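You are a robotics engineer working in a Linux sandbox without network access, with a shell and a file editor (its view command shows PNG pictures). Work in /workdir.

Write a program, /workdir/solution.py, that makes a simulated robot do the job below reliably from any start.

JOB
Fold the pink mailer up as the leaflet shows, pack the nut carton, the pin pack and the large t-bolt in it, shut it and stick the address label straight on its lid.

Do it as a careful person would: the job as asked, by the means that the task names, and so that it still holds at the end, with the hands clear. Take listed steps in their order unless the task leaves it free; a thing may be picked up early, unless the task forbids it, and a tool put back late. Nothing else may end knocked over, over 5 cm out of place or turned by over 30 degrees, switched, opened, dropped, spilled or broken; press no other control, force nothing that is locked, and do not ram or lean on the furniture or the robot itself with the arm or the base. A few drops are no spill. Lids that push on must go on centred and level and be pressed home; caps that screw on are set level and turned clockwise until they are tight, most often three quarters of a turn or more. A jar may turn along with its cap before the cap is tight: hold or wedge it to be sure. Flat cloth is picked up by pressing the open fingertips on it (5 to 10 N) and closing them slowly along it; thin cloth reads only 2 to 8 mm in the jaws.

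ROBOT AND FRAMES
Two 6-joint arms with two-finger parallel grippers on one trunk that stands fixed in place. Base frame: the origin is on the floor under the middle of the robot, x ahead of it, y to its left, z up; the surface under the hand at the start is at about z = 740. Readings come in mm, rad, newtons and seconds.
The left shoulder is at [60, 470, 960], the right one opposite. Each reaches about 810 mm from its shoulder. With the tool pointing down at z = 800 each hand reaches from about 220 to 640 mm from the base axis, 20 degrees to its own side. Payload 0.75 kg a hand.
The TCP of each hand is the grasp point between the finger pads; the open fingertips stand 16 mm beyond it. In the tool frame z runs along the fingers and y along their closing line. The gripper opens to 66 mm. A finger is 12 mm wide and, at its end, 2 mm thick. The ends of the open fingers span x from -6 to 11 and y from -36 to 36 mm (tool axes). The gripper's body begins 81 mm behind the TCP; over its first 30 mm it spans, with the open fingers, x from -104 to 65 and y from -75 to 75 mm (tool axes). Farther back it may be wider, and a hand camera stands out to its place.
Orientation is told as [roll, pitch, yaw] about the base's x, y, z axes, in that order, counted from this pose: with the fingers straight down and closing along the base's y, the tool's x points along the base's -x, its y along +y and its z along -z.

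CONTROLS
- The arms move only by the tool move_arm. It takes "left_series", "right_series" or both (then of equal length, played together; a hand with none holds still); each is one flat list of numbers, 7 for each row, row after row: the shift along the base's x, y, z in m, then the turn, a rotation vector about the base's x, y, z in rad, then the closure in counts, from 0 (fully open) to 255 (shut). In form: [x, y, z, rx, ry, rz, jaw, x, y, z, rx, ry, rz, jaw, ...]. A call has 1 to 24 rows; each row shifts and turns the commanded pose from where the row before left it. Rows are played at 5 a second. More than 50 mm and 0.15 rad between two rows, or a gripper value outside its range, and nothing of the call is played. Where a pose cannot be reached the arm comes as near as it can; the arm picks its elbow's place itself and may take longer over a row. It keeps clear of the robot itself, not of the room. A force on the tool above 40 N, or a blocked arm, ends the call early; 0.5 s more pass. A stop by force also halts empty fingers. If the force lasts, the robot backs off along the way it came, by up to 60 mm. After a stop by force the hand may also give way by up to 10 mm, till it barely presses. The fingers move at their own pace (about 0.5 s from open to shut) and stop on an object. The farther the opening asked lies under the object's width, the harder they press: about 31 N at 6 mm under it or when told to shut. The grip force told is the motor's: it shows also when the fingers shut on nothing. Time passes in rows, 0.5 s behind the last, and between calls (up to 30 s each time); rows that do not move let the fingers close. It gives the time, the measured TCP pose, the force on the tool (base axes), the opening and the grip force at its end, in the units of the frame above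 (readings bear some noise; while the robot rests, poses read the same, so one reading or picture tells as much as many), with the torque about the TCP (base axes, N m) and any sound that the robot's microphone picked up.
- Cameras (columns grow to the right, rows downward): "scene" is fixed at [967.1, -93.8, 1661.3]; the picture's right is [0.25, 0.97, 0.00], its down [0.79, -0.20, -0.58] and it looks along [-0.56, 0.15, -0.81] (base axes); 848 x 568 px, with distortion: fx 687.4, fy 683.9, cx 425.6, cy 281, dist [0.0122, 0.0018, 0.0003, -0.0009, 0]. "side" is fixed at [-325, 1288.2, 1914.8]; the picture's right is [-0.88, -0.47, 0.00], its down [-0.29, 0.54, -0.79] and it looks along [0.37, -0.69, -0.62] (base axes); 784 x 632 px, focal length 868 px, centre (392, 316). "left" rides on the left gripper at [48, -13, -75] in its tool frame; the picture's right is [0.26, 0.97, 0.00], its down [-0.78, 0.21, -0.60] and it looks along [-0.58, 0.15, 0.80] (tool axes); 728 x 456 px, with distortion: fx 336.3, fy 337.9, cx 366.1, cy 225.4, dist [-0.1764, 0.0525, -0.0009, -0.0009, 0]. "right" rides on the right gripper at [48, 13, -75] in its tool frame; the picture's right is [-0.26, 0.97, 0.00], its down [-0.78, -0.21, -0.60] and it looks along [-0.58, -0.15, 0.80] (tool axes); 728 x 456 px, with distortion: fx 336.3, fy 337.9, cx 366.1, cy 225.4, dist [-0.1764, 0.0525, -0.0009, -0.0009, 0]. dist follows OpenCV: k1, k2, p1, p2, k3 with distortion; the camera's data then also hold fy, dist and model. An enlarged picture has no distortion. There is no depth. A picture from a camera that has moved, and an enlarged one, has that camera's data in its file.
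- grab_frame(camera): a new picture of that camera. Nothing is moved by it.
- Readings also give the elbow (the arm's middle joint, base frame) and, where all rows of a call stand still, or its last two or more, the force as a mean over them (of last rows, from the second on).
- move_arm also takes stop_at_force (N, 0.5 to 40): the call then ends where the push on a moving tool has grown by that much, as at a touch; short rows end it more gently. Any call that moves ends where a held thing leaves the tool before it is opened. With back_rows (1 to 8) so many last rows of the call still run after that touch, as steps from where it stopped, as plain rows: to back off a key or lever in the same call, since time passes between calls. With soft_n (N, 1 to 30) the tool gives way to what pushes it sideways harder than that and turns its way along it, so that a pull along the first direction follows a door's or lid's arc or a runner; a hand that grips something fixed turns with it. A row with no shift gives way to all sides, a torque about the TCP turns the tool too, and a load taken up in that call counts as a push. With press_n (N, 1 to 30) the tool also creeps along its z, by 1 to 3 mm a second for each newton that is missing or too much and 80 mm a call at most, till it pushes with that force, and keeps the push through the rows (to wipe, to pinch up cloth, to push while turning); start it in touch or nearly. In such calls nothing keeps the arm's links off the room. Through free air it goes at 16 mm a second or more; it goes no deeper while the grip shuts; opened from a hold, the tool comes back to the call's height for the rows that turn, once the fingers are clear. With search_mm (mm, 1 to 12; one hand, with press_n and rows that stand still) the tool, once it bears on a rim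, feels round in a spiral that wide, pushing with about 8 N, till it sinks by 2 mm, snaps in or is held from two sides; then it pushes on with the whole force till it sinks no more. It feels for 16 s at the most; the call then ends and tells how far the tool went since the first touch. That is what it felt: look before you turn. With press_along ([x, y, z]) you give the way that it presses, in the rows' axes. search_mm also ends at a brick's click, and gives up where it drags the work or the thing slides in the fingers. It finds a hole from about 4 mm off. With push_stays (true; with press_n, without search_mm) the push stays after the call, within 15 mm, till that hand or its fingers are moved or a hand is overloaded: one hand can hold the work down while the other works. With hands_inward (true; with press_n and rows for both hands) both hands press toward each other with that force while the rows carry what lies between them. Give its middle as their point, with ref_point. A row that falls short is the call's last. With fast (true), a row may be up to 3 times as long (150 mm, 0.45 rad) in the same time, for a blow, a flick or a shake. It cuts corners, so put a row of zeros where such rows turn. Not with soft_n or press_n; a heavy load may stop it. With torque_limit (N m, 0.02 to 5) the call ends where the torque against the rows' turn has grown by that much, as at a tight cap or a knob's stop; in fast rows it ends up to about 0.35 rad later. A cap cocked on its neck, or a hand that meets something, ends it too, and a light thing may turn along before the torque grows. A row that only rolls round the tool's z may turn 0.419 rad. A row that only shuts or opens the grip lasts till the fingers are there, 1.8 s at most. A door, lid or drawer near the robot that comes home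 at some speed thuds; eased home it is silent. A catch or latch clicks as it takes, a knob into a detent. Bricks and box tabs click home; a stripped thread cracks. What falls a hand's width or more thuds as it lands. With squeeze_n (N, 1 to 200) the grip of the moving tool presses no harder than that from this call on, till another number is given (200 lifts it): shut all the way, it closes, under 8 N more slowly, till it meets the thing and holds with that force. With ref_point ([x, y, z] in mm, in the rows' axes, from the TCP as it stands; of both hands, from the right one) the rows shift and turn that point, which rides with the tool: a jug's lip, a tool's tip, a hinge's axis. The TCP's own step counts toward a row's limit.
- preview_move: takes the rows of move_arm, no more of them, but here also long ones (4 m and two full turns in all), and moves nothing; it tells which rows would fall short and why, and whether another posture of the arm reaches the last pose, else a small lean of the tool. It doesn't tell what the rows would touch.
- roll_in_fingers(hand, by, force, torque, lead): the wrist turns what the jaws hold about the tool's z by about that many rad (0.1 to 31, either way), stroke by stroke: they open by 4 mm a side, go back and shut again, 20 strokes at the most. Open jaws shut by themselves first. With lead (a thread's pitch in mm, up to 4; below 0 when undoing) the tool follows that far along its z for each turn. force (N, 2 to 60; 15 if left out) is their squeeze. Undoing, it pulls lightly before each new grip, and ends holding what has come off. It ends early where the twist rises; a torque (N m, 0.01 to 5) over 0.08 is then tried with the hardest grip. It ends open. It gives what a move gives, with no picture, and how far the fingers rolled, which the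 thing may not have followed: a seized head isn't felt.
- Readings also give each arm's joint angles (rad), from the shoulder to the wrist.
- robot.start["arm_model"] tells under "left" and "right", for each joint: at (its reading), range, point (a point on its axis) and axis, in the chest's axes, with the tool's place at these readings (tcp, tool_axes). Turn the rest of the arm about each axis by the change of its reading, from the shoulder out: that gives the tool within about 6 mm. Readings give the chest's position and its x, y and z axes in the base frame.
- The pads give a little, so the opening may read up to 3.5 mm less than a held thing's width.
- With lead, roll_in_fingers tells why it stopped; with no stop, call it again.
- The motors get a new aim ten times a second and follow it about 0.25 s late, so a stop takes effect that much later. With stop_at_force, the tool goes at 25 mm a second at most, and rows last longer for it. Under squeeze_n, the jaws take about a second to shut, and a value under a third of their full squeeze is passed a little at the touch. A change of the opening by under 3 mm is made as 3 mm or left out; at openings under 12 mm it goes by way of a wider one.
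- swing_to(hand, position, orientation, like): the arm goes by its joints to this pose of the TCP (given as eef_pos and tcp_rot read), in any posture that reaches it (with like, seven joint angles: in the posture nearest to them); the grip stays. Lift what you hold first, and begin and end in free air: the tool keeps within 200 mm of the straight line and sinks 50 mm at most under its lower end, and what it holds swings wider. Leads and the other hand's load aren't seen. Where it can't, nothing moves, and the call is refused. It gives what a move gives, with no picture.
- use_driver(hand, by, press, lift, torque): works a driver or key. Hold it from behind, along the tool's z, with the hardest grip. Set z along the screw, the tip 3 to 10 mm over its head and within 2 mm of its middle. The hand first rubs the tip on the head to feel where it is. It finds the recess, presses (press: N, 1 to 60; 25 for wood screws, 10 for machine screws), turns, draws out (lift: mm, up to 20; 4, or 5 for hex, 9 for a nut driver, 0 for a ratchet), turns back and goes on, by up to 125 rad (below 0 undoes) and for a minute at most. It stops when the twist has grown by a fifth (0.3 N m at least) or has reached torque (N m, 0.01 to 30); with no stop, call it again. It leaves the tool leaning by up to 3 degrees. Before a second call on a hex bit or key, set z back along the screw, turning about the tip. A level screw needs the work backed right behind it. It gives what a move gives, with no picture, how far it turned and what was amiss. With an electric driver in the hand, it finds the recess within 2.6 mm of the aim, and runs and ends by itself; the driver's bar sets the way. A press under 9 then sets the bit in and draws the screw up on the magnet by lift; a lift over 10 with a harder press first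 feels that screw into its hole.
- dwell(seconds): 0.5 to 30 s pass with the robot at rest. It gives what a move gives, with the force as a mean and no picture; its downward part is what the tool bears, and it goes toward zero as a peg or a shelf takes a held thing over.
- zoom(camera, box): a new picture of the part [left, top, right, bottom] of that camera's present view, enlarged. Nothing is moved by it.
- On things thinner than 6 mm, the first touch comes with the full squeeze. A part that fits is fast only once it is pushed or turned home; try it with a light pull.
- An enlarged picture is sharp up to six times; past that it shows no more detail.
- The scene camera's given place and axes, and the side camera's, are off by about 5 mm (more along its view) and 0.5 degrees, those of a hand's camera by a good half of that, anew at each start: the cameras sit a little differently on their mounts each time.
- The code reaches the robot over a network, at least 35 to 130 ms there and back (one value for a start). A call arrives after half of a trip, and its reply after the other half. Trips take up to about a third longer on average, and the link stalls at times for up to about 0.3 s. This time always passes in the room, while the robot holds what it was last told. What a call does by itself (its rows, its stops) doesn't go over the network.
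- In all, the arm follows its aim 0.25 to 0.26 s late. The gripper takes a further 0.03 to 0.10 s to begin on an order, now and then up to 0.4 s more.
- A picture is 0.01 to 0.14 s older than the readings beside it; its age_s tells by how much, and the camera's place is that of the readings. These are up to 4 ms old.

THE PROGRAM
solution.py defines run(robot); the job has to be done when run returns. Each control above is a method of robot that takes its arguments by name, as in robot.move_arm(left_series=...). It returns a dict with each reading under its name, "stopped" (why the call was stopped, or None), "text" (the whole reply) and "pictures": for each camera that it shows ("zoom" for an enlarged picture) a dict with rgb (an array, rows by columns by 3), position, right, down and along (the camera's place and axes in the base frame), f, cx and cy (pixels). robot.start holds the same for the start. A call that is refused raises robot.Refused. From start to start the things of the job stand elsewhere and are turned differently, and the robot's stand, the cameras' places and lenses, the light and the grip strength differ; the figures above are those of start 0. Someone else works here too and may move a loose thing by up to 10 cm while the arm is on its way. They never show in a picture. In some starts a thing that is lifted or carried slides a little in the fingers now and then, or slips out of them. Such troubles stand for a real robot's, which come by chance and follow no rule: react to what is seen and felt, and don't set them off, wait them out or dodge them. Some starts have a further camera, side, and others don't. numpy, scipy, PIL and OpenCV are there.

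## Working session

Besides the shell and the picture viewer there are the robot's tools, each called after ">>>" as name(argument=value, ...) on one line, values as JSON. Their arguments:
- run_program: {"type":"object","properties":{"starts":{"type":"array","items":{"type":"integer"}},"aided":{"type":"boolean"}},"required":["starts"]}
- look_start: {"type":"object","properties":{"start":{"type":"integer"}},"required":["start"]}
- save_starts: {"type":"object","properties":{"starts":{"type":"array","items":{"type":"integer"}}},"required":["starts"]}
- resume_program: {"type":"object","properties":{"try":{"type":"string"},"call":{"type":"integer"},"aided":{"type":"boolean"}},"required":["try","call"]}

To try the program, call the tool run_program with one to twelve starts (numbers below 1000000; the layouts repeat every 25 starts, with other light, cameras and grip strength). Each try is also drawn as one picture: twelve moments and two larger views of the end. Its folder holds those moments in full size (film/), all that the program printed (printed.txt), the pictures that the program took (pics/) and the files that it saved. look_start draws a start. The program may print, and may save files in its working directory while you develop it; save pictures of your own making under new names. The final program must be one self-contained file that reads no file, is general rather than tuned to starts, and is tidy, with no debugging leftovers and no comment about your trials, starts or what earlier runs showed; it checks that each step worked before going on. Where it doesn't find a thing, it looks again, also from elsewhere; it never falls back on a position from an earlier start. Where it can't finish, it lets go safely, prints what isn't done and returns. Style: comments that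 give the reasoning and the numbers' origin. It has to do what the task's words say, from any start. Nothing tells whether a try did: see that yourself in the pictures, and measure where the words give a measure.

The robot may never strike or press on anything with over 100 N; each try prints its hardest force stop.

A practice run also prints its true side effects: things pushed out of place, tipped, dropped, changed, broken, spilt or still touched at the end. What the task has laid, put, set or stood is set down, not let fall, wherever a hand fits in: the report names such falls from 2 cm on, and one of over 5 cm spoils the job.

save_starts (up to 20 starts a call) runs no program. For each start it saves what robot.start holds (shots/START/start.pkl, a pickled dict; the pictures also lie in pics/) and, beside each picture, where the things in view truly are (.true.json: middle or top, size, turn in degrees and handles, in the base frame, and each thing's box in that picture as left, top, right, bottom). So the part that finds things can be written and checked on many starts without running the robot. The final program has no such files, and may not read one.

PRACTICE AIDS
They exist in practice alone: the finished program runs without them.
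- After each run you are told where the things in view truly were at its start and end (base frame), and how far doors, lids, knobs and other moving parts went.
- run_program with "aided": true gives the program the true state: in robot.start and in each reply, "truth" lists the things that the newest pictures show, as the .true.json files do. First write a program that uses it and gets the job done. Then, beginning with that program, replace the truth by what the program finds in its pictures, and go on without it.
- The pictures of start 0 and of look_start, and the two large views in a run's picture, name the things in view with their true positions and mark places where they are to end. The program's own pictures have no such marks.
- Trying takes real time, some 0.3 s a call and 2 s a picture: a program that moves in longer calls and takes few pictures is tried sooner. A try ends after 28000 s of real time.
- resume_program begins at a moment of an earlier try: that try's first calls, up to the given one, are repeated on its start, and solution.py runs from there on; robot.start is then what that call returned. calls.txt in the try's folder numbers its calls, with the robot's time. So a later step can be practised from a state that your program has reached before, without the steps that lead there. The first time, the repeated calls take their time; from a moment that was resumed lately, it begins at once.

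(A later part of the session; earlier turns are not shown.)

```bash
cd /workdir; sed -n 1,330p src/f_fold.py
```

```text
# ---------------------------------------------------------------------------------------------
# Folding. Each stroke is a function from an option (where to take hold, how to turn the hand) to
# waypoints. The planner chooses the option, and the same waypoints are then played.
# A hold has options(hand), stroke(hand, option), take and release; see Press.
# ---------------------------------------------------------------------------------------------
def leaning_axes(lean, closing):
    """Tool axes with the hand's body leaning over by the level vector `lean` (its length in rad)."""
    return tool_axes(-turn(cross(UP, lean)) @ UP, closing)


def axes_across(closing, sideways, flip):
    """Tool axes for fingers that close exactly along `closing` and point as far down as that lets
    them, then swung by `sideways` about that line. flip (+1 or -1) is one of the two ways round."""
    closing = unit(closing)
    level = unit(cross(UP, closing))
    return tool_axes(cross(level, closing) * np.cos(sideways) - level * np.sin(sideways), flip * closing)


def finger_way(point, axes, finger, opening, order=None, push=(0, 0, 0)):
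    """The waypoint that sets the lower corner of one fingertip (+1 or -1 along the tool's y) at a point."""
    corner = axes[:, 1] * finger * opening / 2 - axes[:, 0] * 5.5 * np.clip(axes[2, 0] / 0.05, -1, 1)
    return Way(point - corner, axes, jaw_for(opening if order is None else order), push, cross(corner, push))


def pair_way(first, second, sideways, flip, order=None, push=(0, 0, 0)):
    """The waypoint that sets the two fingertips at two points."""
    opening = np.linalg.norm(first - second)
    return Way((first + second) / 2, axes_across(first - second, sideways, flip),
               jaw_for(opening if order is None else order), push)


def backed_off(way, by):
    """The waypoint so many mm higher."""
    return Way(way.tip + by * UP, way.axes, way.jaw)


def swings(most, step=0.2):
    """Options (cost, (sideways, flip)) for axes_across; upright is cheapest."""
    return [(s * s, (s, flip)) for s in np.arange(-most, most + 0.01, step) for flip in (1, -1)]


def on_own_side(*spots):
    """Spots (u, v) for the left hand, and their mirror images for the right."""
    return {hand: [(u, v * s) for u, v in spots] for hand, s in SIDE.items()}


class Press:
    """Holds the mailer by pressing shut fingertips on the flat card, at one of the spots (u, v) that
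    are given for the hand that holds. Coming down, it also sets a tipped blank back on its base."""

    def __init__(self, mailer, spots, force=20, height=CARD):
        self.mailer, self.spots, self.force, self.height = mailer, spots, force, height
        self.touched = [] if height == CARD else list(PANELS)[1:]

    def options(self, hand):
        return [(0.15 * i + 0.6 * lean ** 2 + 0.2 * bearing ** 2, (spot, lean, bearing, yaw))
                for i, spot in enumerate(self.spots[hand]) for lean in (0.15, 0.35, 0.55, 0.75)
                for bearing in (-0.9, -0.45, 0, 0.45, 0.9) for yaw in np.arange(8) * np.pi / 4]

    def stroke(self, hand, option):
        spot, lean, bearing, yaw = option
        point = self.mailer.frame(*spot, self.height)
        toward = about_z(bearing) @ unit((shoulder(hand) - point) * (1, 1, 0))
        way = finger_way(point, leaning_axes(lean * toward, about_z(yaw) @ toward), 0, 0)
        return [backed_off(way, 95 if self.mailer.is_tipped() else 40), way]

    def take(self, rig, hand, way):
        rig.move({hand: backed_off(way, 6)}, step=6 if self.mailer.is_tipped() else 15)
        rig.settle([hand], 2.5, 1)
        rig.move({hand: [way, Way(push=-self.force * UP)]}, step=4, free=False, rest=1)

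    def release(self, rig, hand):
        way = rig[hand].goal
        rig.move({hand: [Way(), backed_off(way, 8)]}, step=4, free=False)
        rig.move({hand: backed_off(way, 40)})


class Pinch:
    """Holds the mailer by pinching a standing panel at one of the spots (u, v) and pressing it down."""
    force = 12

    def __init__(self, mailer, name, spots, opening=30, touched=(), centre=None):
        self.mailer, self.name, self.spots, self.opening = mailer, name, spots, opening
        self.touched, self.centre = [name, *touched], centre

    def options(self, hand):
        return [(0.15 * i + 0.6 * cost, (spot, swing)) for i, spot in enumerate(self.spots) for cost, swing in swings(0.8, 0.1)]

    def stroke(self, hand, option):
        spot, swing = option
        normal = self.mailer.placing(self.name)[0][:, 2]
        way = Way(self.mailer.point(self.name, flat(spot)), axes_across(normal, *swing), jaw_for(self.opening))
        return [backed_off(way, by) for by in (55, 36, 18, 0)]

    def take(self, rig, hand, way):
        rig.move({hand: way}, step=12, squeeze_n=30)
        rig.settle([hand], 1.5, 2)
        rig.move({hand: [Way(jaw=SHUT)] * 5}, free=False)
        bear(rig, hand, way.tip if self.centre is None else self.centre, self.force)

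    def release(self, rig, hand):
        let_go(rig, hand, self.opening)


def with_holder(rig, hands, mailer, name, options, stroke, hold, angles, touched=()):
    """Plans a stroke of one of the hands that takes a panel through the given angles, sets the other
    hand on the mailer and brings the first to the stroke's start. Gives that hand and its option."""
    card, rest = mailer.cloud(), mailer.cloud([*family(name), *hold.touched, *touched])
    swept = np.vstack([mailer.bent({name: a}).cloud(hold.touched) for a in angles])
    grips = {h: Stroke(rig, h, hold.options(h), functools.partial(hold.stroke, h), swept) for h in map(other_hand, hands)}
    hand, work, grip = best_pair(rig, [Stroke(rig, h, options, stroke, rest) for h in hands], grips, name)
    holder = other_hand(hand)
    if min(p.gap_to_arm(posed_now(rig[hand])) for p in grip.poses) < 30:
        go_home(rig, hand, card)
    travel(rig, holder, grip.poses[0].q, grip.poses[0].way.jaw, card)
    hold.take(rig, holder, grip.poses[-1].way)
    travel(rig, hand, work.poses[0].q, work.poses[0].way.jaw, card)
    return hand, work.option


class Crease:
    """Places in the plane across a crease that lies on the table, at a distance `along` it."""

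    def __init__(self, mailer, name, along=0.0):
        _, point, out, _ = PANELS[name]
        self.out = mailer.frame.way(*out, 0)
        self.line = cross(UP, self.out)
        self.origin = mailer.frame(flat(point)) + along * self.line

    def ray(self, angle):
        """The direction in which the panel points at an angle."""
        return self.out * np.cos(rad(angle)) + UP * np.sin(rad(angle))

    def at(self, angle, radius):
        return self.origin + radius * self.ray(angle)


def felt_height(rig, hand, point, way):
    """Presses the fingertip that a waypoint has at a point down there, and tells how much too high it reads."""
    rig.move({hand: [backed_off(way, 5), way]}, step=8, free=False, rest=2)
    tip, axes = rig[hand].pose()
    rig.move({hand: backed_off(way, 6)}, step=8, free=False)
    return (tip + axes @ way.axes.T @ (point - way.tip) - point)[2]


def come_off(rig, hand, mailer, way, finger, crease):
    """Lifts the hand from a waypoint. A fingertip that was pressed hard can be stuck in the card and
    take it along. It is then set down again and prised out by rocking it from side to side."""
    point = way.tip + finger * way.axes[:, 1] * opening_at(way.jaw) / 2
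    lifted = Mailer(Frame(*mailer.frame.origin[:2], mailer.frame.yaw, TABLE + 65), mailer.angles)
    for rock in (0.25, 0.35, 0.45, None):
        rig.move({hand: backed_off(way, 70)})
        sight = rig.real and Sight(rig.look(hand), point)
        if not sight or sight.overlap(mailer) > sight.overlap(lifted):
            return
        rig.check(rock, 'the mailer sticks to a finger')
        spins = [turn(by * rock * crease.out) for by in (0, 1, -1, 0)]
        rig.move({hand: backed_off(way, 15)}, step=15)
        rig.move({hand: [Way(point + (3 + 6 * rock) * UP + spin @ (way.tip - point), spin @ way.axes) for spin in spins]},
                 step=8, free=False)


def pinch_lift(rig, mailer, name, length, places, behind, end, squeeze):
    """Raises a panel that lies flat. One finger presses the card down just behind the crease, the
    other closes on the cut edge, and the hand rolls over the first with the edge stuck to the second.
    length: from the crease to that edge; places: along the crease; behind: from the crease to the first
    finger; end: the angle to lift to, where the edge is about to slip off."""
    # The first finger holds by friction, so it has to press well over the squeeze.
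    press = min(1.8 * squeeze, 18) * -UP

    def ways(option, shift=np.zeros(3), level=0.0):
        along, (sideways, flip) = option
        crease = Crease(mailer, name, along)
        pivot = crease.at(0, -behind) + CARD / 2 * UP

        def way(tilt, opening, order=None, push=(0, 0, 0)):
            return finger_way(pivot + shift, axes_across(crease.ray(tilt + level), sideways, flip), -flip, opening, order, push)

        # The outer finger stands a card's thickness lower, and bears 4 N.
        tilt, order = -np.degrees(CARD / 66), length + behind - 15
        rest, standing, closed = way(tilt, 66), way(tilt, 66, 66, press), way(tilt, length + behind, order, press)
        for w in standing, closed:
            w.push, w.twist = w.push - 4 * UP, w.twist + cross(33 * crease.out, -4 * UP)
        lift = []
        for angle in np.r_[0, 2, np.arange(5, end + 1, 5)]:
            edge = crease.at(angle, length) - pivot
            tilt, span = np.degrees(np.arctan2(edge[2], edge @ crease.out)) - 0.7, np.linalg.norm(edge)
            lift.append(way(tilt, span, order, press))
        release = [way(tilt, span + 4, None, press)] * 3 + [way(tilt, span + 4), backed_off(way(tilt, span + 4), 12)]
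        return [backed_off(rest, 45), backed_off(rest, 5)], [rest, standing], [closed] * 5, lift, release

    def stroke(option):
        land, down, _, lift, release = ways(option)
        return [land[0], down[0], lift[len(lift) // 2], release[-1]]

    # Swung farther over, a fingertip meets the edge with its very corner only, and rides over it.
    options = [(0.1 * i + 5 * cost, (along, swing)) for i, along in enumerate(places) for cost, swing in swings(0.5, 0.1)
               if Crease(mailer, name, along).at(0, 66)[0] > rig.room.edge + 12]
    card = mailer.cloud()
    hand, plan = best_hand(rig, SIDE, options, stroke, mailer.cloud(leave_out=[name]), name)
    along, swing = plan.option
    crease = Crease(mailer, name, along)
    go_home(rig, other_hand(hand), card)
    travel(rig, hand, plan.poses[0].q, OPEN, card)
    rig.move({hand: backed_off(plan.poses[1].way, 12)}, step=12, squeeze_n=squeeze)
    # Both fingers have to bear, which takes a hand that is level to a degree. So each feels its ground first.
    outer, inner = (felt_height(rig, hand, point, finger_way(point, axes_across(crease.ray(-5 * finger), *swing),
                                                             finger * swing[1], 66, push=-12 * UP))
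                    for finger, point in ((1, crease.at(0, 40) + CARD / 2 * UP), (-1, crease.at(0, -behind - 2) + CARD / 2 * UP)))
    rig.check(max(abs(outer), abs(inner)) < 7, f'the {name} does not lie where it should')
    for shift in (0, 2, 4):
        land, down, close, lift, release = ways(plan.option, shift * crease.out + inner * UP, np.degrees((outer - inner) / 66))
        rig.move({hand: land[1]}, step=12)
        rig.settle([hand])
        rig.move({hand: down}, step=3, free=False, rest=1)
        rig.move({hand: close}, free=False)
        if not rig.real or rig[hand].opening > length + behind - 8:
            break
        # The outer finger stood on the card and has missed its edge.
        rig.move({hand: [Way(), backed_off(close[0], 6), land[1]]}, step=4, free=False, rest=2)
    else:
        raise Trouble(f'the fingers miss the edge of the {name}')
    rig.move({hand: lift}, step=4, free=False, rest=5)
    rig.move({hand: release}, step=6, free=False)
    come_off(rig, hand, mailer, release[-2], -swing[1], crease)


def sweep(rig, mailer, name, places, hold, path, angles, turn_at, seconds):
    """Pushes a raised panel over with the inner face of the trailing finger. path(crease) gives
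    (place of that fingertip, opening, lean of the hand, push)."""
    def ways(option):
        along, (sideways, flip) = option
        crease = Crease(mailer, name, along)
        return [finger_way(point, axes_across(crease.ray(-lean), sideways, flip), flip, opening, push=push)
                for point, opening, lean, push in path(crease)]

    def stroke(option):
        way = ways(option)
        return [backed_off(way[0], 45), *way[::3], backed_off(way[-1], 30)]

    options = [(0.1 * i + 2 * cost, (along, swing)) for i, along in enumerate(places) for cost, swing in swings(0.6)]
    hand, option = with_holder(rig, SIDE, mailer, name, options, stroke, hold, angles)
    way = ways(option)
    rig.move({hand: way[0]}, step=12)
    rig.settle([hand], 1.5, 2)
    rig.move({hand: way[1:turn_at]}, step=12, free=False)
    if seconds:
        rig.wait(seconds)
    rig.move({hand: way[turn_at:]}, step=16, free=False)
    rig.move({hand: backed_off(way[-1], 45)})
    hold.release(rig, other_hand(hand))


def fold_over(rig, mailer, name, length, places, spots, end, seconds, inset=12):
    """Folds a raised panel right over, since a crease keeps only about half of its bend."""
    start = mailer.angles[name]
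    depth = min(inset, length * np.sin(rad(start)) - 3)

    def path(crease):
        # The finger comes down outside the edge, pushes it up and over, and leads the panel back as it springs.
        yield crease.at(start, length) - depth * UP + 7 * crease.out, 66, 10, np.zeros(3)
        for a in np.r_[start, start, start + 3, np.linspace(start + 8, 90, 9)]:
            yield (crease.at(a, length) - np.interp(a, (start, 70), (depth, inset)) * UP, np.interp(a, (50, 90), (66, 30)),
                   np.interp(a, (50, 90), (10, 3)), -np.interp(a, (15, 30, 70), (5.5, 4, 1)) * crease.out)
        for a in np.linspace(100, end, 8):
            yield (crease.at(a, length - inset) + np.interp(a, (120, 180), (0, CARD * 1.5)) * UP, 24, 3,
                   np.interp(a, (160, 178), (length / 25, 4)) * crease.ray(a + 90))
        for a in np.linspace(end, 75, 6):
            yield crease.at(a, length - inset) + CARD * 1.5 * UP, np.interp(a, (75, 110), (36, 24)), 3, np.zeros(3)

    sweep(rig, mailer, name, places, Press(mailer, spots), path, np.linspace(start, end, 5), 21, seconds)


def fold_front(rig, mailer):
    """Held for some seconds, a crease keeps 0.59 of its bend. This one has to keep 86 to 91 degrees, or
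    the side walls cannot be rolled in. If it came out short before, it is folded that much farther."""
    angle = mailer.angles['front']
    end = 150 + (min(88 - angle, 6) / 0.59 if angle > 70 else 0)
    fold_over(rig, mailer, 'front', 58.3, (-35, 35, -55, 55, -70, 70), on_own_side((22, 20), (22, 50)), end, 8)


def fold_back_ear(rig, side, mailer):
    """Folded flat, an ear comes back to a right angle."""
    # A side wall holds down only the ear next to it.
    spots = on_own_side((80, 20), (30, 20), (30, 50))
    spots[side] += on_own_side((30, 110), (-30, 125))[side]
    fold_over(rig, mailer, side + ' back ear', 49, (0,), spots, 178, 0.5, inset=10)


def fold_front_ear(rig, hand, mailer):
    """One finger stays outside the standing front wall while the other swings round the corner and
    pinches the ear against the wall's inside."""
    s, name = SIDE[hand], hand + ' front ear'
    mailer = mailer.bent({'front': 82})

    def place(inward, beyond):
        return mailer.point('front', (-53.5 - 31, s * (83.7 + beyond), CARD / 2 + inward))

    behind = 40 * np.sin(rad(min(mailer.angles[name], 0))) - 23
    # The two fingertips, each as (inward from the wall, beyond the ear's crease).
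    pairs = [((behind, 30), (-22, -32)), ((0, 30), (-20, -28)), ((18, 22), (-16, -26)), ((28, 6), (-12, -26)),
             ((27, -11), (-7, -26)), ((17, -23), (-3, -26)), ((8, -26), (-1, -26))]

    def ways(option):
        lean, flip = option
        level = [pair_way(place(*a), place(*b), 0, flip) for a, b in pairs]
        return [Way(w.tip, turn(cross(UP, lean * mailer.frame.way(0, s, 0))) @ w.axes, w.jaw) for w in level]

    def stroke(option):
        way = ways(option)
        return [backed_off(way[0], 45), *way[::2], backed_off(way[-1], 45)]

    hold = Pinch(mailer.bent({'front': 80}), 'front', [(-101, -v * s) for v in (44, 54)], 24)
    options = [(lean + 4 * lean ** 2, (lean, flip)) for lean in (0, 0.1, 0.2, 0.3, 0.4) for flip in (1, -1)]
    way = ways(with_holder(rig, [hand], mailer, name, options, stroke, hold, (0, 90))[1])
    rig.move({hand: way[0]}, step=15, squeeze_n=20)
    rig.move({hand: way[1:] + [Way(jaw=SHUT)] * 5}, step=14, free=False)
    rig.move({hand: way[-1:1:-1]}, step=16, free=False)
    rig.move({hand: backed_off(way[2], 45)})
    hold.release(rig, other_hand(hand))


def ear_way(mailer, hand, angle, lean, flip, jaw=SHUT):
    """The waypoint for a grip on a back ear with the back wall at an angle; lean is toward the front."""
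    name = hand + ' back ear'
    point = mailer.bent({'back': angle}).point(name, flat((53.5 + 40, SIDE[hand] * (83.7 + 22))))
    return Way(point, axes_across(mailer.frame.way(0, 1, 0), rad(lean), flip), jaw)
```

```bash
cd /workdir; sed -n 330,612p src/f_fold.py
```

```text
def raise_back(rig, hand, mailer, keep=False):
    """Takes the back wall up by its ear, till it stays half up or, with `keep`, till the hand holds it
    upright. The hand has to turn with the wall and cannot turn a whole right angle, so it takes the
    wall part of the way, lets it set and grips anew."""
    def ways(option):
        first, last, flip = option
        start = mailer.angles['back']
        return [ear_way(mailer, hand, start + by, first + by, flip) for by in np.linspace(0, last - first, 9)]

    def stroke(option):
        way = ways(option)
        return [Way(way[0].tip - 55 * way[0].axes[:, 2], way[0].axes, jaw_for(26)), *way[::2]]

    spots = on_own_side((5, 115), (5, 130)) if mailer.is_tipped() else on_own_side((-10, 110), (-10, 30), (-25, 130))
    hold, holder, mailer = Press(mailer, spots), other_hand(hand), mailer.upright()
    for stage in range(6):
        rest = 90 - mailer.angles['back']
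        spans = {rest} if keep and rest < 56 else {min(span, rest) for span in (64, 52, 42)}
        options = [(0.05 * (max(spans) - span) + (span < rest) + 0.02 * abs(50 - last), (last - span, last, flip))
                   for span in spans for last in (60, 54, 44, 34) for flip in (1, -1) if last - span > -15]
        if stage == 0:
            option = with_holder(rig, [hand], mailer, 'back', options, stroke, hold, (90 - rest, 60, 90))[1]
        else:
            _, plan = best_hand(rig, [hand], options, stroke, mailer.cloud(family('back')), 'back', [posed_now(rig[holder])])
            travel(rig, hand, plan.poses[0].q, plan.poses[0].way.jaw, mailer.cloud())
            option = plan.option
        way, span = ways(option), option[1] - option[0]
        rig.move({hand: Way(way[0].tip, way[0].axes, jaw_for(26))}, step=14, squeeze_n=40)
        rig.settle([hand], 1.2, 2)
        rig.move({hand: [Way(jaw=SHUT)] * 5}, free=False)
        rig.move({hand: way[1:]}, step=14, free=False)
        if keep and span > rest - 0.1:
            bear(rig, hand, mailer.frame(45, 40 * SIDE[hand], 0), 10)
            hold.release(rig, holder)
            return mailer.bent({'back': 86})
        # A crease takes its set in some seconds. Led back, the wall does not snap out of the fingers.
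        rig.wait(6)
        # It then keeps a good half of its bend.
        kept = 0.52 * (90 - rest + span)
        back = ear_way(mailer, hand, kept + 8, option[1] - 0.92 * kept + 8, option[2])
        rig.move({hand: [w for w, a in zip(way, np.linspace(90 - rest, 90 - rest + span, 9)) if a > kept + 8][::-1] + [back]},
                 step=14, free=False)
        let_go(rig, hand, away=-55 * back.axes[:, 2])
        mailer = survey(rig, mailer.bent({'back': kept}), {'back': (0, 75)}, [hand], twice=False)
        # By the balance of its panels, the blank tips over backward below 30 degrees, and up to 36 at a slight jolt.
        if not keep and mailer.angles['back'] > 39:
            return hold.release(rig, holder)
    raise Trouble('the back wall does not stay up')


def form_box(rig, hand, mailer):
    """One hand holds the back wall up while the other rolls its side in and then holds that."""
    other = other_hand(hand)
    mailer = close_side(rig, other, survey(rig, raise_back(rig, hand, mailer, keep=True), STANDING, [other]), True)
    let_go(rig, hand)
    close_side(rig, hand, survey(rig, mailer, STANDING, [hand]), False)
    for each in SIDE:
        let_go(rig, each)


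# The ranges of the angles that are in doubt while a hand holds the back wall up.
STANDING = {'back': (75, 93), 'lid': (-12, 3)}


def right_back(rig, holder, mailer):
    """A side closes only on a back wall at 83 to 90 degrees. Leaning out, the wall holds its ear too high;
    leaning in, it is in the way itself. The hand that holds it is moved to put that right."""
    if 83 < mailer.angles['back'] < 89.5:
        return mailer
    way, crease = rig[holder].goal, Crease(mailer, 'back')
    bend = turn(rad(mailer.angles['back'] - 86) * crease.line)
    tip = crease.origin + bend @ (way.tip - crease.origin)
    rig.move({holder: Way(tip, bend @ way.axes, None, way.push, way.twist)}, free=False, rest=2)
    return mailer.bent({'back': 86})


def finished_side(side):
    """The angles of the panels that a closed side locks."""
    parts = 'front ear', 'back ear', 'outer', 'top', 'inner'
    return dict.fromkeys(['front', 'back'] + [f'{side} {part}' for part in parts], 90)


def bear(rig, hand, point, force):
    """Makes a hand that grips the mailer press it on the table, with the load centred at the point."""
    push = -force * UP
    rig.move({hand: Way(push=push, twist=cross(point - rig[hand].goal.tip, push))}, free=False, rest=2)


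class Side(Crease):
    """A side in cross-section: the outer wall, the 5 mm wide top and the inner wall."""

    def __init__(self, mailer, hand):
        super().__init__(mailer, hand + ' outer', 18 * SIDE[hand])
        self.mailer, self.hand = mailer, hand
        self.outer, self.top, self.inner = (mailer.angles[f'{hand} {part}'] for part in ('outer', 'top', 'inner'))

    def on_inner(self, outer, top, inner, length):
        """A point on the outside of the inner wall."""
        slope = outer + top + inner
        return self.at(outer, 57.5) + 5 * self.ray(outer + top) + length * self.ray(slope) + CARD / 2 * self.ray(slope - 90)

    def way(self, swing, finger, point, opening, lean, order=None, push=(0, 0, 0)):
        """finger is 1 for the outer one and -1 for the inner one; the hand leans outward."""
        return finger_way(point, axes_across(self.ray(-lean), *swing), finger * swing[1], opening, order, push)

    def begin(self, rig, stroke):
        """Chooses a swing for the stroke and brings the hand to its start."""
        hand = self.hand
        card = self.mailer.cloud(family(hand + ' outer') + [hand + ' front ear', hand + ' back ear'])
        _, plan = best_hand(rig, [hand], swings(0.4, 0.1), stroke, card, hand + ' wall', [posed_now(rig[other_hand(hand)])])
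        travel(rig, hand, plan.poses[0].q, plan.poses[0].way.jaw, self.mailer.cloud())
        return plan.option


def stand_side(rig, hand, mailer):
    """Lifts a side by its raised edge, pinches it and holds it upright till it stays half up."""
    side = Side(mailer, hand)
    edge = side.on_inner(side.outer, side.top, side.inner, 57)

    def ways(swing):
        lift = [side.way(swing, 1, edge - min(12, edge[2] - TABLE - 4) * UP + 7 * side.out, 66, 15)]
        for t in np.linspace(0, 1, 9):
            tip = side.on_inner(side.outer + (32 - side.outer) * t, 5 * t, side.inner + (45 - side.inner) * t, 57)
            lift.append(side.way(swing, 1, tip - 13 * UP, 66, 15 - 5 * t, push=-(4.5 - 3 * t) * side.out))
        grip = [side.way(swing, 1, side.on_inner(32, 5, 45, 44), opening, 8) for opening in (44, 22, CARD)] + [Way(jaw=SHUT)] * 4
        stand = [side.way(swing, 1, side.on_inner(a, 0, np.interp(a, (32, 90), (50, 3)), 43), CARD,
                          np.interp(a, (32, 90), (8, 0)), 0) for a in np.linspace(38, 90, 8)]
        leave = [side.way(swing, 1, side.on_inner(*at), opening, lean) for *at, opening, lean in
                 ((84, 0, 3, 43, 24, 0), (70, 0, 8, 48, 40, 4), (50, 0, 15, 58, 40, 8))]
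        return lift, grip, stand, leave + [backed_off(leave[-1], 35)]

    def stroke(swing):
        lift, _, stand, leave = ways(swing)
        return [backed_off(lift[0], 60), lift[0], lift[-1], stand[-1], leave[-1]]

    lift, grip, stand, leave = ways(side.begin(rig, stroke))
    rig.move({hand: lift[0]}, step=12, squeeze_n=10)
    rig.settle([hand], 1.5, 2)
    rig.move({hand: lift[1:] + grip}, step=12, free=False)
    rig.move({hand: stand}, step=12, free=False)
    rig.wait(6)
    rig.move({hand: leave}, step=20, free=False)


def roll_side(rig, hand, mailer):
    """Pushes a side that stands half up against the ears and rolls its inner wall in over them.
    The tabs reach their slots only if the first of the two creases at the top takes most of its right
    angle. A push far from them bends the second one, so the finger keeps close till the first is bent."""
    side, near = Side(mailer, hand), 11
    sprung = side.top + side.inner > 85

    def ways(swing):
        if sprung:
            # It was rolled before and has sprung back. The outer finger stands it up again.
            roll = [side.way(swing, 1, side.at(outer, 51) + side.ray(outer - 90), opening, 25)
                    for outer, opening in ((side.outer - 4, 46), (70, 36), (90, 30))]
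            come = [Way(roll[0].tip + 12 * side.out + z * UP, roll[0].axes, roll[0].jaw) for z in (55, 4)]
        else:
            edge = side.on_inner(side.outer - 4, 0, 15, 57)
            come = [side.way(swing, -1, edge + 20 * side.out + z * UP, 40, 12) for z in (30, TABLE + 72 - edge[2])]
            roll = [side.way(swing, -1, side.on_inner(outer, 3, 22, near), 40, lean) for outer, lean in ((75, 16), (90, 20))]
        # The angles of the top and the inner wall, the finger's distance from their crease, the hand's lean.
        for top, bend, length, lean in ((12, 36, near, 22), (27, 38, near, 24), (42, 40, near, 24), (57, 40, near, 24),
                                        (72, 40, near, 24), (85, 40, near, 24), *[(90, 45, near, 24)] * 6,
                                        (90, 52, 17, 18), (90, 58, 24, 11), (90, 62, 32, 4))[4 * sprung:]:
            point, fold = side.on_inner(90, top, bend, length), top + bend
            opening = ((side.origin - point) @ side.out + CARD / 2 + np.interp(fold, (45, 90), (20, 0))) / np.cos(rad(lean))
            # A crease yields to about 75 N mm. Past the level, the outer finger takes the sideways part.
            normal = 75 / (length + 5) * side.ray(180 + fold)
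            push = normal[2] * UP + min(normal @ side.out, -1.5) * side.out
            roll.append(side.way(swing, -1, point, opening, lean, push=push))
        return come, roll

    def stroke(swing):
        come, roll = ways(swing)
        return [*come, *roll[:7:2], *roll[-5::2]]

    swing = side.begin(rig, stroke)
    come, roll = ways(swing)
    rig.move({hand: come[1]}, step=15, squeeze_n=40)
    rig.settle([hand], 1.5, 2)
    clicks = rig.clicks
    rig.move({hand: roll[:-3]}, step=10, free=False)
    rig.move({hand: roll[-3:]}, step=10, free=False)
    if snap_tabs(rig, side, swing, clicks):
        return True
    # The hand leaves as it came, so that the side springs back no faster than it.
    rig.move({hand: [Way(w.tip + 3 * UP, w.axes, w.jaw) for w in roll[-1:-4:-1]]
              + [side.way(swing, 1, side.at(outer, 50) + 2 * side.out, 44, 22) for outer in (88, 70, 48)]}, step=12, free=False)
    rig.move({hand: Way(rig[hand].goal.tip + 10 * side.out + 60 * UP)})
    return False


def right_front(rig, hand, mailer):
    """A crease stays where it is put within some 14 degrees, and the front wall is left leaning out
    by the work on its ears. They then stand too high for the side to close, so it is pushed upright."""
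    def ways(option):
        v, lean, roll = option
        axes = leaning_axes(lean * mailer.frame.way(0, SIDE[hand], 0), mailer.frame.way(1, 0, 0)) @ about_z(roll)
        way = Way(mailer.frame(-70, v * SIDE[hand], 48), axes, SHUT)
        edge = mailer.frame([(-54.3, by, 58.3) for by in range(-84, 85, 3)])
        way.tip += mailer.frame.way(hand_gap(way, edge) / 0.93, 0, 0)
        return [Way(way.tip + mailer.frame.way(*by), axes, SHUT) for by in ((-28, 0, 50), (-28, 0, 0), (5, 0, 0))]

    options = [(0.01 * (60 - v) + lean ** 2, (v, lean, roll)) for v in (60, 40) for lean in (0, 0.2, 0.4, 0.6)
               for roll in np.arange(4) * np.pi / 2]
    _, plan = best_hand(rig, [hand], options, ways, mailer.cloud(family('front')), 'front', [posed_now(rig[other_hand(hand)])])
    above, behind, home = ways(plan.option)
    travel(rig, hand, plan.poses[0].q, SHUT, mailer.cloud())
    rig.move({hand: behind}, step=15)
    rig.move({hand: [home, Way(), Way(), between(home, behind, 0.5), above]}, step=8, free=False)


def close_side(rig, hand, mailer, first):
    """Stands a side up and rolls it in, and gives the mailer as it is then. The other hand holds the
    back wall if this is the first side, and else the side that is closed."""
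    outer, top, inner = (f'{hand} {part}' for part in ('outer', 'top', 'inner'))
    front_is_up = not first
    for _ in range(8):
        try:
            if mailer.angles[outer] < 33:
                stand_side(rig, hand, mailer)
                mailer = mailer.bent({outer: 46, top: 2, inner: 21})
            else:
                if first:
                    mailer = right_back(rig, other_hand(hand), mailer)
                if not front_is_up:
                    right_front(rig, hand, mailer)
                mailer, before, front_is_up = mailer.bent({'front': 88, outer: 51, top: 42, inner: 65}), mailer, False
                if roll_side(rig, hand, before):
                    return mailer.bent({**finished_side(hand), 'back': 87})
        except Trouble as trouble:
            if not rig.real:
                raise
            print(f'closing the {hand} side: {trouble}')
            withdraw(rig, [hand])
        mailer = survey(rig, mailer, {outer: (-3, 75), inner: (-6, 105), **STANDING}, [hand])
    raise Trouble(f'the {hand} side does not close')


def snap_tabs(rig, side, swing, clicks):
    """Pinches the double wall shut and lets the fingers slide down it. The outer wall stands on the base,
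    so only the inner one is dragged along, till its two tabs click into their slots."""
    hand, arm = side.hand, rig[side.hand]

    def way(height, opening, order=None, push=0):
        return side.way(swing, 1, side.at(90, height) + CARD / 2 * side.out, opening, 0, order, push * UP)

    for height, squeeze in ((27, 12), (21, 12), (21, 18), (24, 10)):
        # The tabs scrape over the base on their way, and jam under the least load. So the hand rather pulls up.
        pinch = [way(height, 20), way(height, 14, push=2)] + [way(height, 8, 0, 3)] * 7
        rig.move({hand: pinch}, step=6, free=False, squeeze_n=40)
        # Shut, the double wall reads 5.5 mm.
        if not rig.real or arm.opening < 7.5:
            rig.move({hand: [way(22, 6.6, 10)] + [Way(jaw=SHUT)] * 7}, step=6, free=False, squeeze_n=squeeze)
            rig.move({hand: [way(z, 6.6, 0, -1.2 * squeeze) for z in (22, 12)]}, step=2, free=False, rest=2)
        if rig.clicks - clicks >= 2:
            rig.move({hand: [Way(push=-10 * UP)] * 3}, free=False, squeeze_n=30)
            bear(rig, hand, side.mailer.frame(-10, 55 * SIDE[hand], 0), 10)
            return True
        rig.move({hand: [Way()] * 2 + [Way(jaw=jaw_for(20))] * 3}, free=False)
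    return False


def let_go(rig, hand, opening=26, away=55 * UP):
    """Takes the load off a grip, opens it and goes away."""
    way = rig[hand].goal
    rig.move({hand: [Way(), Way(), Way(jaw=jaw_for(opening))]}, free=False, rest=3)
    rig.move({hand: Way(way.tip + away)}, step=15)


def withdraw(rig, hands=SIDE):
    """After trouble: lets go and lifts the hands off the work."""
    for hand in hands:
        arm = rig[hand]
        arm.load = NO_LOAD
        if arm.goal.tip[2] < TABLE + 190:
            try:
                let_go(rig, hand, min(arm.opening + 14, 66), 60 * unit(UP - arm.goal.axes[:, 2]))
            except Trouble as trouble:
                print(trouble)
```

```bash
cd /workdir; cat src/g_pack.py src/h_label.py
```

```text
# ---------------------------------------------------------------------------------------------
# Packing and shutting.
# ---------------------------------------------------------------------------------------------
def seen_again(rig, hand, thing, frame):
    """The frame of a thing that should lie just under a hand. It may have been moved meanwhile."""
    if not rig.real:
        return frame
    seen, share = refine(thing, [view_from(rig, hand)], frame)
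    rig.check(share > 0.25 and np.linalg.norm(seen.origin - frame.origin) < 9 and abs(seen.yaw - frame.yaw) < 0.2,
              f'the {thing.name} is not where it should be')
    return seen


def pack(rig, mailer, item):
    """Takes an item from where it lies into the box."""
    lies = lay = rig.room.frames.get(item)
    if rig.real:
        lies = locate(rig, mailer, item, 'left')
        # The board may have been moved with the item, and whether the item lies on it tells its height.
        if lay and np.linalg.norm(lies.origin - lay.origin) > 20 and not in_box(mailer, lies.origin):
            locate(rig, mailer, BOARD, 'left')
            lies = locate(rig, mailer, item, 'left')
    if lies and not in_box(mailer, lies.origin):
        room = rig.room
        try:
            rig.room = room.without(item, BOARD)
            room = room.having(item, carry(rig, mailer, item, lies))
        finally:
            rig.room = room
        rig.check(not rig.real or spot_in_box(rig, mailer, item), f'the {item.name} is not in the box')
    rig.room = rig.room.without(item)


def carry(rig, mailer, item, lies):
    """The hand may be tilted across the item to take it, as the item then lines up with the pads. In the
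    box the hand leans away from the nearer side wall."""
    def grip(frame, swing, tilt, opening):
        axes = axes_across(frame.way(0, np.cos(tilt), -np.sin(tilt)), *swing)
        height = 3 + 5.5 * abs(axes[2, 0]) + abs(np.sin(tilt)) * (item.waist + opening) / 2
        return Way(frame(item.balance, 0, height), axes, jaw_for(item.waist + opening))

    def goal(swing, spin):
        # A hand that is swung toward the front or the back wall sets the item down nearer the other.
        spare = 46 - item.rims[:, 0].max()
        u = 2 + np.clip(30 * swing[0] * np.cos(spin), -spare, spare)
        return Frame(*mailer.frame(u, item.place, 0)[:2], mailer.frame.yaw + spin, TABLE + CARD)

    def ways(option, lies):
        swing, tilt, spin, lean = option
        return grip(lies, swing, tilt, 22), grip(goal(swing, spin), swing, lean * np.cos(spin), 6)

    def stroke(option):
        take, put = ways(option, lies)
        return [backed_off(take, 45), take, backed_off(take, 65), backed_off(put, 80), backed_off(put, 40), put]

    def check_grip():
        # Empty jaws read under 9 mm. Jaws that stand wider than the item have it askew.
        rig.check(9 < arm.opening < item.waist + 4, f'the {item.name} is not in the fingers')

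    card = mailer.cloud()
    options = [(2 * cost + 5 * abs(tilt) + 3 * more, (swing, tilt, spin, more - item.place / 350))
               for cost, swing in swings(0.45, 0.15) for tilt in (0, -0.22, 0.22) for spin in (0, np.pi) for more in (0, 0.12)]
    hand, plan = best_hand(rig, SIDE, options, stroke, card, item.name)
    arm = rig[hand]
    go_home(rig, other_hand(hand), card)
    travel(rig, hand, plan.poses[0].q, plan.poses[0].way.jaw, card)
    lies = seen_again(rig, hand, item, lies)
    take, put = ways(plan.option, lies)
    rig.move({hand: backed_off(take, 20)}, step=15, squeeze_n=item.squeeze)
    rig.settle([hand], 1.2, 2)
    rig.move({hand: [take] + [Way(jaw=SHUT)] * 8}, step=8, free=False)
    check_grip()
    arm.load = (lies(item.rims) - take.tip) @ take.axes
    rig.move({hand: [Way(take.tip + by * UP) for by in (10, 65)]}, step=14)
    check_grip()
    travel(rig, hand, plan.poses[3].q, card=card)
    rig.settle([hand], 1.5, 2)
    check_grip()
    rig.move({hand: Way(put.tip + 8 * UP)}, step=14)
    rig.settle([hand], 1.5, 1)
    rig.move({hand: Way(put.tip - 0.5 * UP)}, step=3, free=False)
    check_grip()
    rig.move({hand: [Way(jaw=put.jaw)] * 5}, free=False)
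    arm.load = NO_LOAD
    rig.move({hand: backed_off(put, 80)}, step=14)
    return goal(plan.option[0], plan.option[2])


class LidPinch(Pinch):
    """Holds the upright lid from the side, across the crease of a wing."""
    force = 6

    def __init__(self, mailer, side):
        super().__init__(mailer, 'lid', [(u, 58 * SIDE[side]) for u in (172, 160)], 36, [side + ' wing', 'back'])
        self.outward = mailer.frame.way(0, SIDE[side], 0)

    def options(self, hand):
        return [(0.15 * i + (abs(lean) - 1.1) ** 2, (spot, (lean, flip))) for i, spot in enumerate(self.spots)
                for lean in (-1.5, -1.3, -1.1, -0.9, 0.9, 1.1, 1.3, 1.5) for flip in (1, -1)]

    def stroke(self, hand, option):
        way = super().stroke(hand, option)[-1]
        return [Way(way.tip + by * self.outward, way.axes, way.jaw) for by in (85, 55, 25, 0)]

    def release(self, rig, hand):
        let_go(rig, hand, self.opening, 85 * self.outward)


def wall_pinch(mailer, side):
    """A hold on a finished side wall."""
    s = SIDE[side]
    return Pinch(mailer, side + ' outer', [(u, s * (85.5 + 32)) for u in (-25, -10, -35)], 26,
                 [side + part for part in (' top', ' inner', ' front ear', ' back ear')], mailer.frame(-10, 55 * s, 0))


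def fold_on_lid(rig, hand, mailer, name, places, radius, hold, end, seconds):
    """Folds the flap or a wing of the upright lid. Both fingers start behind it; the front one takes
    it round, and the back one stays behind the lid to squeeze against. It is pushed `radius` from its
    crease up to the angle `end`, and held there for `seconds`."""
    _, point, out, _ = PANELS[name]
    axes = mailer.placing('lid')[0]
    outward, inward, start = axes @ vec(*out, 0), axes[:, 2], min(mailer.angles[name], 0)

    def ways(option):
        place, swing, flip = option
        origin = mailer.point('lid', flat(place))
        tool = tool_axes(-turn(swing * inward) @ outward, flip * inward)

        def way(angle, clear=0.0):
            ray, back = (outward * np.cos(rad(a)) + inward * np.sin(rad(a)) for a in (angle, angle - 90))
            # Pushed too near its crease, the panel would not yield before the lid does.
            reach = radius + np.interp(angle, (20, 60), (3, 0))
            tip = origin + reach * ray + (np.interp(angle, (60, 120), (2.5, CARD / 2)) + clear) * back
            opening = max((tip - origin) @ inward, 0) + np.interp(angle, (90, 130, 175), (20, 4, CARD / 2))
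            return Way(tip - inward * opening / 2, tool, jaw_for(opening))

        near, left = way(start, 10), way(0.5 * end, 12)
        enter = [Way(near.tip + 45 * outward, tool, near.jaw), near]
        leave = [way(a, 2) for a in np.linspace(end, 0.6 * end, 4)] + [left, Way(left.tip + 40 * outward, tool, left.jaw)]
        return enter, [way(a) for a in np.linspace(start, end, 13)], leave

    def stroke(option):
        enter, fold, leave = ways(option)
        return [enter[0], *fold[::3], leave[-1]]

    options = [(0.15 * i + swing ** 2, (place, swing, flip)) for i, place in enumerate(places)
               for swing in np.arange(-0.8, 0.81, 0.2) for flip in (1, -1)]
    enter, fold, leave = ways(with_holder(rig, [hand], mailer, name, options, stroke, hold, (0, 90), ['lid'])[1])
    rig.move({hand: enter[1]}, step=15, squeeze_n=15)
    rig.settle([hand], 2, 1)
    rig.move({hand: fold + [Way()] * int(2 + 5 * seconds)}, step=12, free=False)
    rig.move({hand: leave}, step=16, free=False)
    hold.release(rig, other_hand(hand))


def on_lid(mailer, angle, reach, v):
    """A point on the outside of the lid. A push on the lid leans the back wall in by a degree."""
    return mailer.bent({'back': 91, 'lid': angle}).point('lid', (111.5 + reach, v, 0))


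def lid_options():
    """Options (cost, (v, swing)) for a hand that pushes on the lid near its middle line."""
    return [(abs(v) / 40 + 2 * cost, (v, swing)) for v in (-15, 0, 15) for cost, swing in swings(0.6)]


def lower_lid(rig, mailer):
    """Pushes the lid down so far that it stays half shut, with its wings in the box."""
    def ways(option):
        v, swing = option
        axes = axes_across(mailer.frame.way(1, 0, 0), *swing)
        # Sliding down the lid, the fingers also press the box on the table, which keeps it in place.
        return [finger_way(on_lid(mailer, a, np.interp(a, (0, 45), (90, 68)), v) + mailer.frame.way(3, 0, 0), axes, 0, 0)
                for a in np.linspace(mailer.angles['lid'] - 8, 74, 10)]

    def stroke(option):
        way = ways(option)
        return [backed_off(way[0], 50), *way[::3], backed_off(way[-1], 80)]

    hand, plan = best_hand(rig, SIDE, lid_options(), stroke, (), 'lid')
    way = ways(plan.option)
    go_home(rig, other_hand(hand), mailer.cloud())
    travel(rig, hand, plan.poses[0].q, SHUT, mailer.cloud())
    rig.move({hand: way[0]}, step=15)
    rig.move({hand: way[1:] + [Way()] * 20}, step=10, free=False)
    rig.move({hand: backed_off(way[-1], 80)}, step=15)
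    # The box cannot be slid from here on, so there has to be room for shutting it, too.
    if not rig.real:
        shut_lid(rig, mailer.bent({'lid': 42}))


class Backstop:
    """Shut fingertips behind the back wall, which keep the box from sliding away."""
    touched = ['back', 'lid']

    def __init__(self, mailer):
        self.mailer = mailer

    def options(self, hand):
        return [(abs(v) / 100 + (lean - 0.6) ** 2 + (back - 0.3) ** 2, (v, lean, back, roll)) for v in (0, 15)
                for lean in (0.4, 0.7, 1.0) for back in (-0.1, 0.1, 0.3) for roll in np.arange(4) * np.pi / 2]

    def stroke(self, hand, option):
        v, lean, back, roll = option
        s, frame = SIDE[hand], self.mailer.frame
        body = frame.way(np.sin(back), s * np.cos(back) * np.sin(lean), np.cos(back) * np.cos(lean))
        axes = tool_axes(-body, frame.way(1, 0, 0)) @ about_z(roll)
        way = Way(frame(68, s * v, 49), axes, SHUT)
        # It is the flank of the fingers that meets the wall's upper edge.
        way.tip -= frame.way(hand_gap(way, frame([(53.5, s * (v + by), 58) for by in range(0, 70, 3)])), 0, 0)
        return [Way(way.tip + frame.way(*by), axes, SHUT) for by in ((15, 0, 45), (12, 0, 0), (0, 0, 0))]

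    def take(self, rig, hand, way):
        rig.move({hand: Way(way.tip + self.mailer.frame.way(7, 0, 0))}, step=15)
        rig.settle([hand], 1.5, 1)
        rig.move({hand: way}, step=4, rest=1)

    def release(self, rig, hand):
        rig.move({hand: [Way(rig[hand].goal.tip + self.mailer.frame.way(15, 0, up)) for up in (0, 45)]}, step=15)


def shut_lid(rig, mailer):
    """The back finger lowers the lid while the front one bends the flap in till it is past the front wall."""
    lid = mailer.angles['lid']

    def ways(option):
        v, (sideways, flip) = option

        def pressing(angle, reach, tilt, opening, push):
            closing = mailer.frame.way(np.cos(rad(tilt)), 0, np.sin(rad(tilt)))
            return finger_way(on_lid(mailer, angle, reach, v), axes_across(closing, sideways, flip), flip, opening,
                              push=-push * UP)

        def tucking(angle, bend, reach, radius, inward, down):
            bent = mailer.bent({'back': 91, 'lid': angle, 'flap': bend})
            return pair_way(on_lid(mailer, angle, reach, v), bent.point('flap', (215.5 + radius, v, 0)), sideways, flip,
                            push=inward * bent.placing('flap')[0][:, 2] - down * UP)

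        high = min(lid + 2, 50)
        # Angles of lid and flap, the fingers' distances from their creases, and the pushes in and down (N).
        # The hand gives way under the flap's spring, so the flap is asked well beyond a right angle.
        tuck = [tucking(*at) for at in ((lid, 48, 80, 35, 0, 0), (high, 85, 76, 38, 1.5, 0), (high, 105, 73, 38, 2.7, 0),
                                        (high + 4, 124, 70, 37, 3, 0.5), (60, 123, 70, 35, 3, 2), (68, 116, 69, 30, 2.5, 3),
                                        (74, 108, 70, 25, 2, 3))]
        # Angle of the lid, the finger's distance from its crease, the hand's tilt, the opening and the push.
        press = [pressing(*at) for at in ((75, 72, 15, 52, 2), (80, 79, 8, 66, 2), (85, 86, 3, 66, 1), (89, 90, 2, 66, 1),
                                          (89, 90, 2, 66, 8))]
        # A lid stays as low as 70 degrees only with its flap in the box. It then only needs pressing home.
        return [pressing(lid - 4, 90, 3, 66, 0)] if lid > 70 else tuck, press[2 * (lid > 70):]

    def stroke(option):
        tuck, press = ways(option)
        return [backed_off(tuck[0], 45), *tuck[::3], press[-1], backed_off(press[-1], 40)]

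    hold = Backstop(mailer)
    hand, option = with_holder(rig, SIDE, mailer, 'lid', lid_options(), stroke, hold, (lid, 90), list(PANELS)[1:])
    tuck, press = ways(option)
    rig.move({hand: backed_off(tuck[0], 8)}, step=15, squeeze_n=8)
    rig.settle([hand], 1.5, 2)
    rig.move({hand: tuck}, step=10, free=False)
    rig.move({hand: press}, step=8, free=False)
    # The lid stays shut once its crease has set.
    rig.wait(5)
    rig.move({hand: backed_off(press[-2], 40)}, step=8)
    hold.release(rig, other_hand(hand))


# ---------------------------------------------------------------------------------------------
# The label. Its frame lies at the middle of the free end, with x toward the feeder.
# ---------------------------------------------------------------------------------------------
# It is 80 by 60 mm and lies on the feeder, 75 mm over the table, with 20 mm of it standing free.
LABEL_LENGTH, LABEL_LEVEL, GRIP_DEPTH = 80.0, TABLE + 75, 10.0
LABEL = Thing('stuck label', ('grey', (0, -30, 0), (LABEL_LENGTH, 30, 0)))
WHITE_LABEL = Thing('label', ('white', (0, -30, 0), (LABEL_LENGTH, 30, 0)))


def label_axes(frame, pitch, swing):
    """Tool axes for fingers that point along the label and down at it by `pitch`."""
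    return axes_across(frame.way(np.sin(pitch), 0, np.cos(pitch)), *swing)


def lower_finger_way(frame, pitch, swing, x, z, opening, order=None):
    """The waypoint that has the tip of the finger under the label at x and z of the frame."""
    axes = label_axes(frame, pitch, swing)
    return Way(frame(x, 0, z) + swing[1] * axes[:, 1] * opening / 2, axes, jaw_for(opening if order is None else order))


def taking_ways(label, pitch, swing):
    """The lower finger lifts the free end till it lies along the finger; then the upper one closes."""
    into, across = vec(np.cos(pitch), -np.sin(pitch)), vec(np.sin(pitch), np.cos(pitch))

    def way(edge, opening=50):
        return lower_finger_way(label, pitch, swing, *(edge + GRIP_DEPTH * into), opening)

    # The label bends where it leaves the feeder, so its edge rises on an arc of the free length.
    arc = [20 * vec(1 - np.cos(a), np.sin(a)) for a in np.linspace(0, 0.8 * pitch, 6)]
    come = [way(vec(-10, 50)), way(vec(-10, 0)), way(-3 * across)]
    close = [way(arc[-1], opening) for opening in (36, 22, 10, 0)] + [Way(jaw=SHUT)] * 5
    peel = [way(arc[-1] + by, 0) for by in ((5, 12), (18, 38), (30, 62), (26, 105))]
    return come, [way(edge) for edge in arc], close, peel


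def label_place(mailer, du=0.0, dv=0.0):
    """Where the label is to lie on the lid: 22 mm right of the middle, as the leaflet shows."""
    return Frame(*mailer.frame(du - LABEL_LENGTH / 2, dv - 22, 0)[:2], mailer.frame.yaw, TABLE + BOX_TOP)


def label_on_lid(rig, mailer):
    """The frame of the label as the hands see it on the lid from their lookouts, or None."""
    place, views = label_place(mailer), []
    for hand in SIDE:
        go_home(rig, hand, mailer.cloud())
        if rig.real:
            views.append(view_from(rig, hand, around(place(LABEL.rims), 40)))
    seen, share = refine(LABEL, views, place)
    return seen if share > 0.3 and np.linalg.norm(seen.origin - place.origin) < 35 else None


def laying_ways(place, last, swing):
    """The far end of the label is set on the lid and the rest rolled down from there, the hand ending
    at the pitch `last`. The opened fingers then draw back from under the near end."""
    def way(slope, tilt, clear=0.0, opening=0, back=0.0):
        # The label is a little shorter from end to end where it is bowed.
        chord = (LABEL_LENGTH - GRIP_DEPTH) * (1 - 0.07 * (tilt - slope) ** 2 * min(slope / 0.35, 1))
        along, height = LABEL_LENGTH - chord * np.cos(slope) - back, chord * np.sin(slope) + clear
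        return lower_finger_way(place, tilt, swing, along, height, opening)

    start = max(last, 0.9)
    come = [way(start + 0.05, start, clear) for clear in (50, 6)]
    lay = [way(s, np.interp(s, (0.3, start), (last, start))) for s in np.linspace(start + 0.05, 0.07, 12)]
    leave = [way(0.07, last, 0, opening) for opening in (4, 8, 12, 16, 16, 16)]
    return come, lay, leave + [way(0.07, last, clear, 16, back) for back, clear in ((6, 0), (14, 1), (22, 5), (24, 20))]


def stick_label(rig, mailer):
    """Peels the label off the feeder, which stands on the right, and lays it on the lid."""
    hand, card, place = 'right', mailer.cloud(), label_place(mailer)
    if label_on_lid(rig, mailer):
        return
    feeder = locate(rig, mailer, FEEDER, hand) if rig.real else rig.room.frames[FEEDER]
    label = Frame(*feeder.origin[:2], feeder.yaw, LABEL_LEVEL)

    def taking(option):
        come, lift, close, peel = taking_ways(label, *option)
        return [come[0], come[1], lift[-1], close[3], peel[-1]]

    def laying(option):
        come, lay, leave = laying_ways(place, *option)
        return [come[0], *lay[::4], lay[-1], leave[-2], backed_off(leave[-1], 30)]

    def lay_plan(take):
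        options = [(abs(last - 0.7), (last, take.option[1])) for last in np.arange(0.6, 1.3, 0.1)]
        return Stroke(rig, hand, options, laying).best(limit=rig.limit)

    room = rig.room
    try:
        # The fingers come close to the feeder's front, so there only its top counts.
        rig.room = room.having(FEEDER, Frame(*feeder(16, 0, 0)[:2], feeder.yaw, TABLE - 14))
        takes = [take for flip in (1, -1) for take in Stroke(
            rig, hand, [(2 * (pitch - 0.7) + cost, (pitch, swing)) for pitch in np.arange(0.7, 1.41, 0.1)
                        for cost, swing in swings(0.6) if swing[1] == flip], taking, card).best(count=4)]
    finally:
        rig.room = room
    plans = [(take, lay) for take in takes for lay in lay_plan(take)]
    if not plans:
        raise Trouble('the hands cannot get at the label')
    take, lay = min(plans, key=lambda both: both[0].cost + both[1].cost)
    rig.cost = max(rig.cost, lay.cost)
    go_home(rig, 'left', card)
    travel(rig, hand, take.poses[0].q, take.poses[0].way.jaw, card)
    # A look from above and one from just before the label take out what error the arm has in this posture.
    for _ in range(2):
        if rig.real:
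            view = view_from(rig, hand)
            rig.check(view.match(WHITE_LABEL, label)[0] > 0, 'the label is not where it should be')
            # Glare on the feeder can pass for label, so only a correction of the arm's size is believed.
            seen = refine(WHITE_LABEL, [view], label, level_too=True)[0]
            label = seen if distance(seen, label) < 7 else label
        come, lift, close, peel = taking_ways(label, *take.option)
        rig.move({hand: come[1]}, step=12, squeeze_n=12)
        rig.settle([hand], 1.2, 2)
    rig.move({hand: come[2:] + lift}, step=4)
    rig.move({hand: close}, step=4)
    # As far as the hand has ended beside its goal, the label sits off the middle of the fingers.
    aside = feeder.way(0, 1, 0) @ (rig[hand].pose()[0] - rig[hand].goal.tip)
    rig.move({hand: peel}, step=6, free=False)
    rig[hand].load = np.array([(x, 0, z) for x in (-30, 0, 30) for z in (0, 35, 70)], float)
    # Trailing its aim, the hand lays the label some 2 mm short and 2 mm to the right.
    come, down, leave = laying_ways(label_place(mailer, 2, 2 + aside), *lay.option)
    travel(rig, hand, lay.poses[0].q, card=card)
    rig.move({hand: come[1]}, step=12)
    rig.settle([hand], 1.2, 2)
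    rig.move({hand: down}, step=5)
    rig[hand].load = NO_LOAD
    rig.move({hand: leave}, step=4)
    rig.move({hand: backed_off(leave[-1], 30)})
    rig.check(label_on_lid(rig, mailer), 'the label is not on the lid')


def press_label(rig, mailer):
    """Dabs the label down all over, from the end that was laid first."""
    place = label_on_lid(rig, mailer) or label_place(mailer)
    spots = [place(x, y * (-1) ** i, -2) for i, x in enumerate((70, 50, 30, 10)) for y in (-19, 0, 19)]

    def ways(option):
        swing, yaw = option
        return [finger_way(point, axes_across(place.way(np.cos(yaw), np.sin(yaw), 0), *swing), 0, 0) for point in spots]

    def stroke(option):
        way = ways(option)
        return [backed_off(way[0], 40), way[2], way[-1], backed_off(way[-1], 40)]

    hand, plan = best_hand(rig, SIDE, [(cost, (swing, yaw)) for cost, swing in swings(0.6) for yaw in (0, 0.8, 1.6, 2.4)],
                           stroke, (), 'label')
    go_home(rig, other_hand(hand), mailer.cloud())
    travel(rig, hand, plan.poses[0].q, SHUT, mailer.cloud())
    for way in ways(plan.option):
        rig.move({hand: [backed_off(way, 10), way, *[Way(push=-7 * UP)] * 3, Way(), backed_off(way, 10)]}, step=8, free=False)
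    rig.move({hand: plan.poses[-1].way})
```

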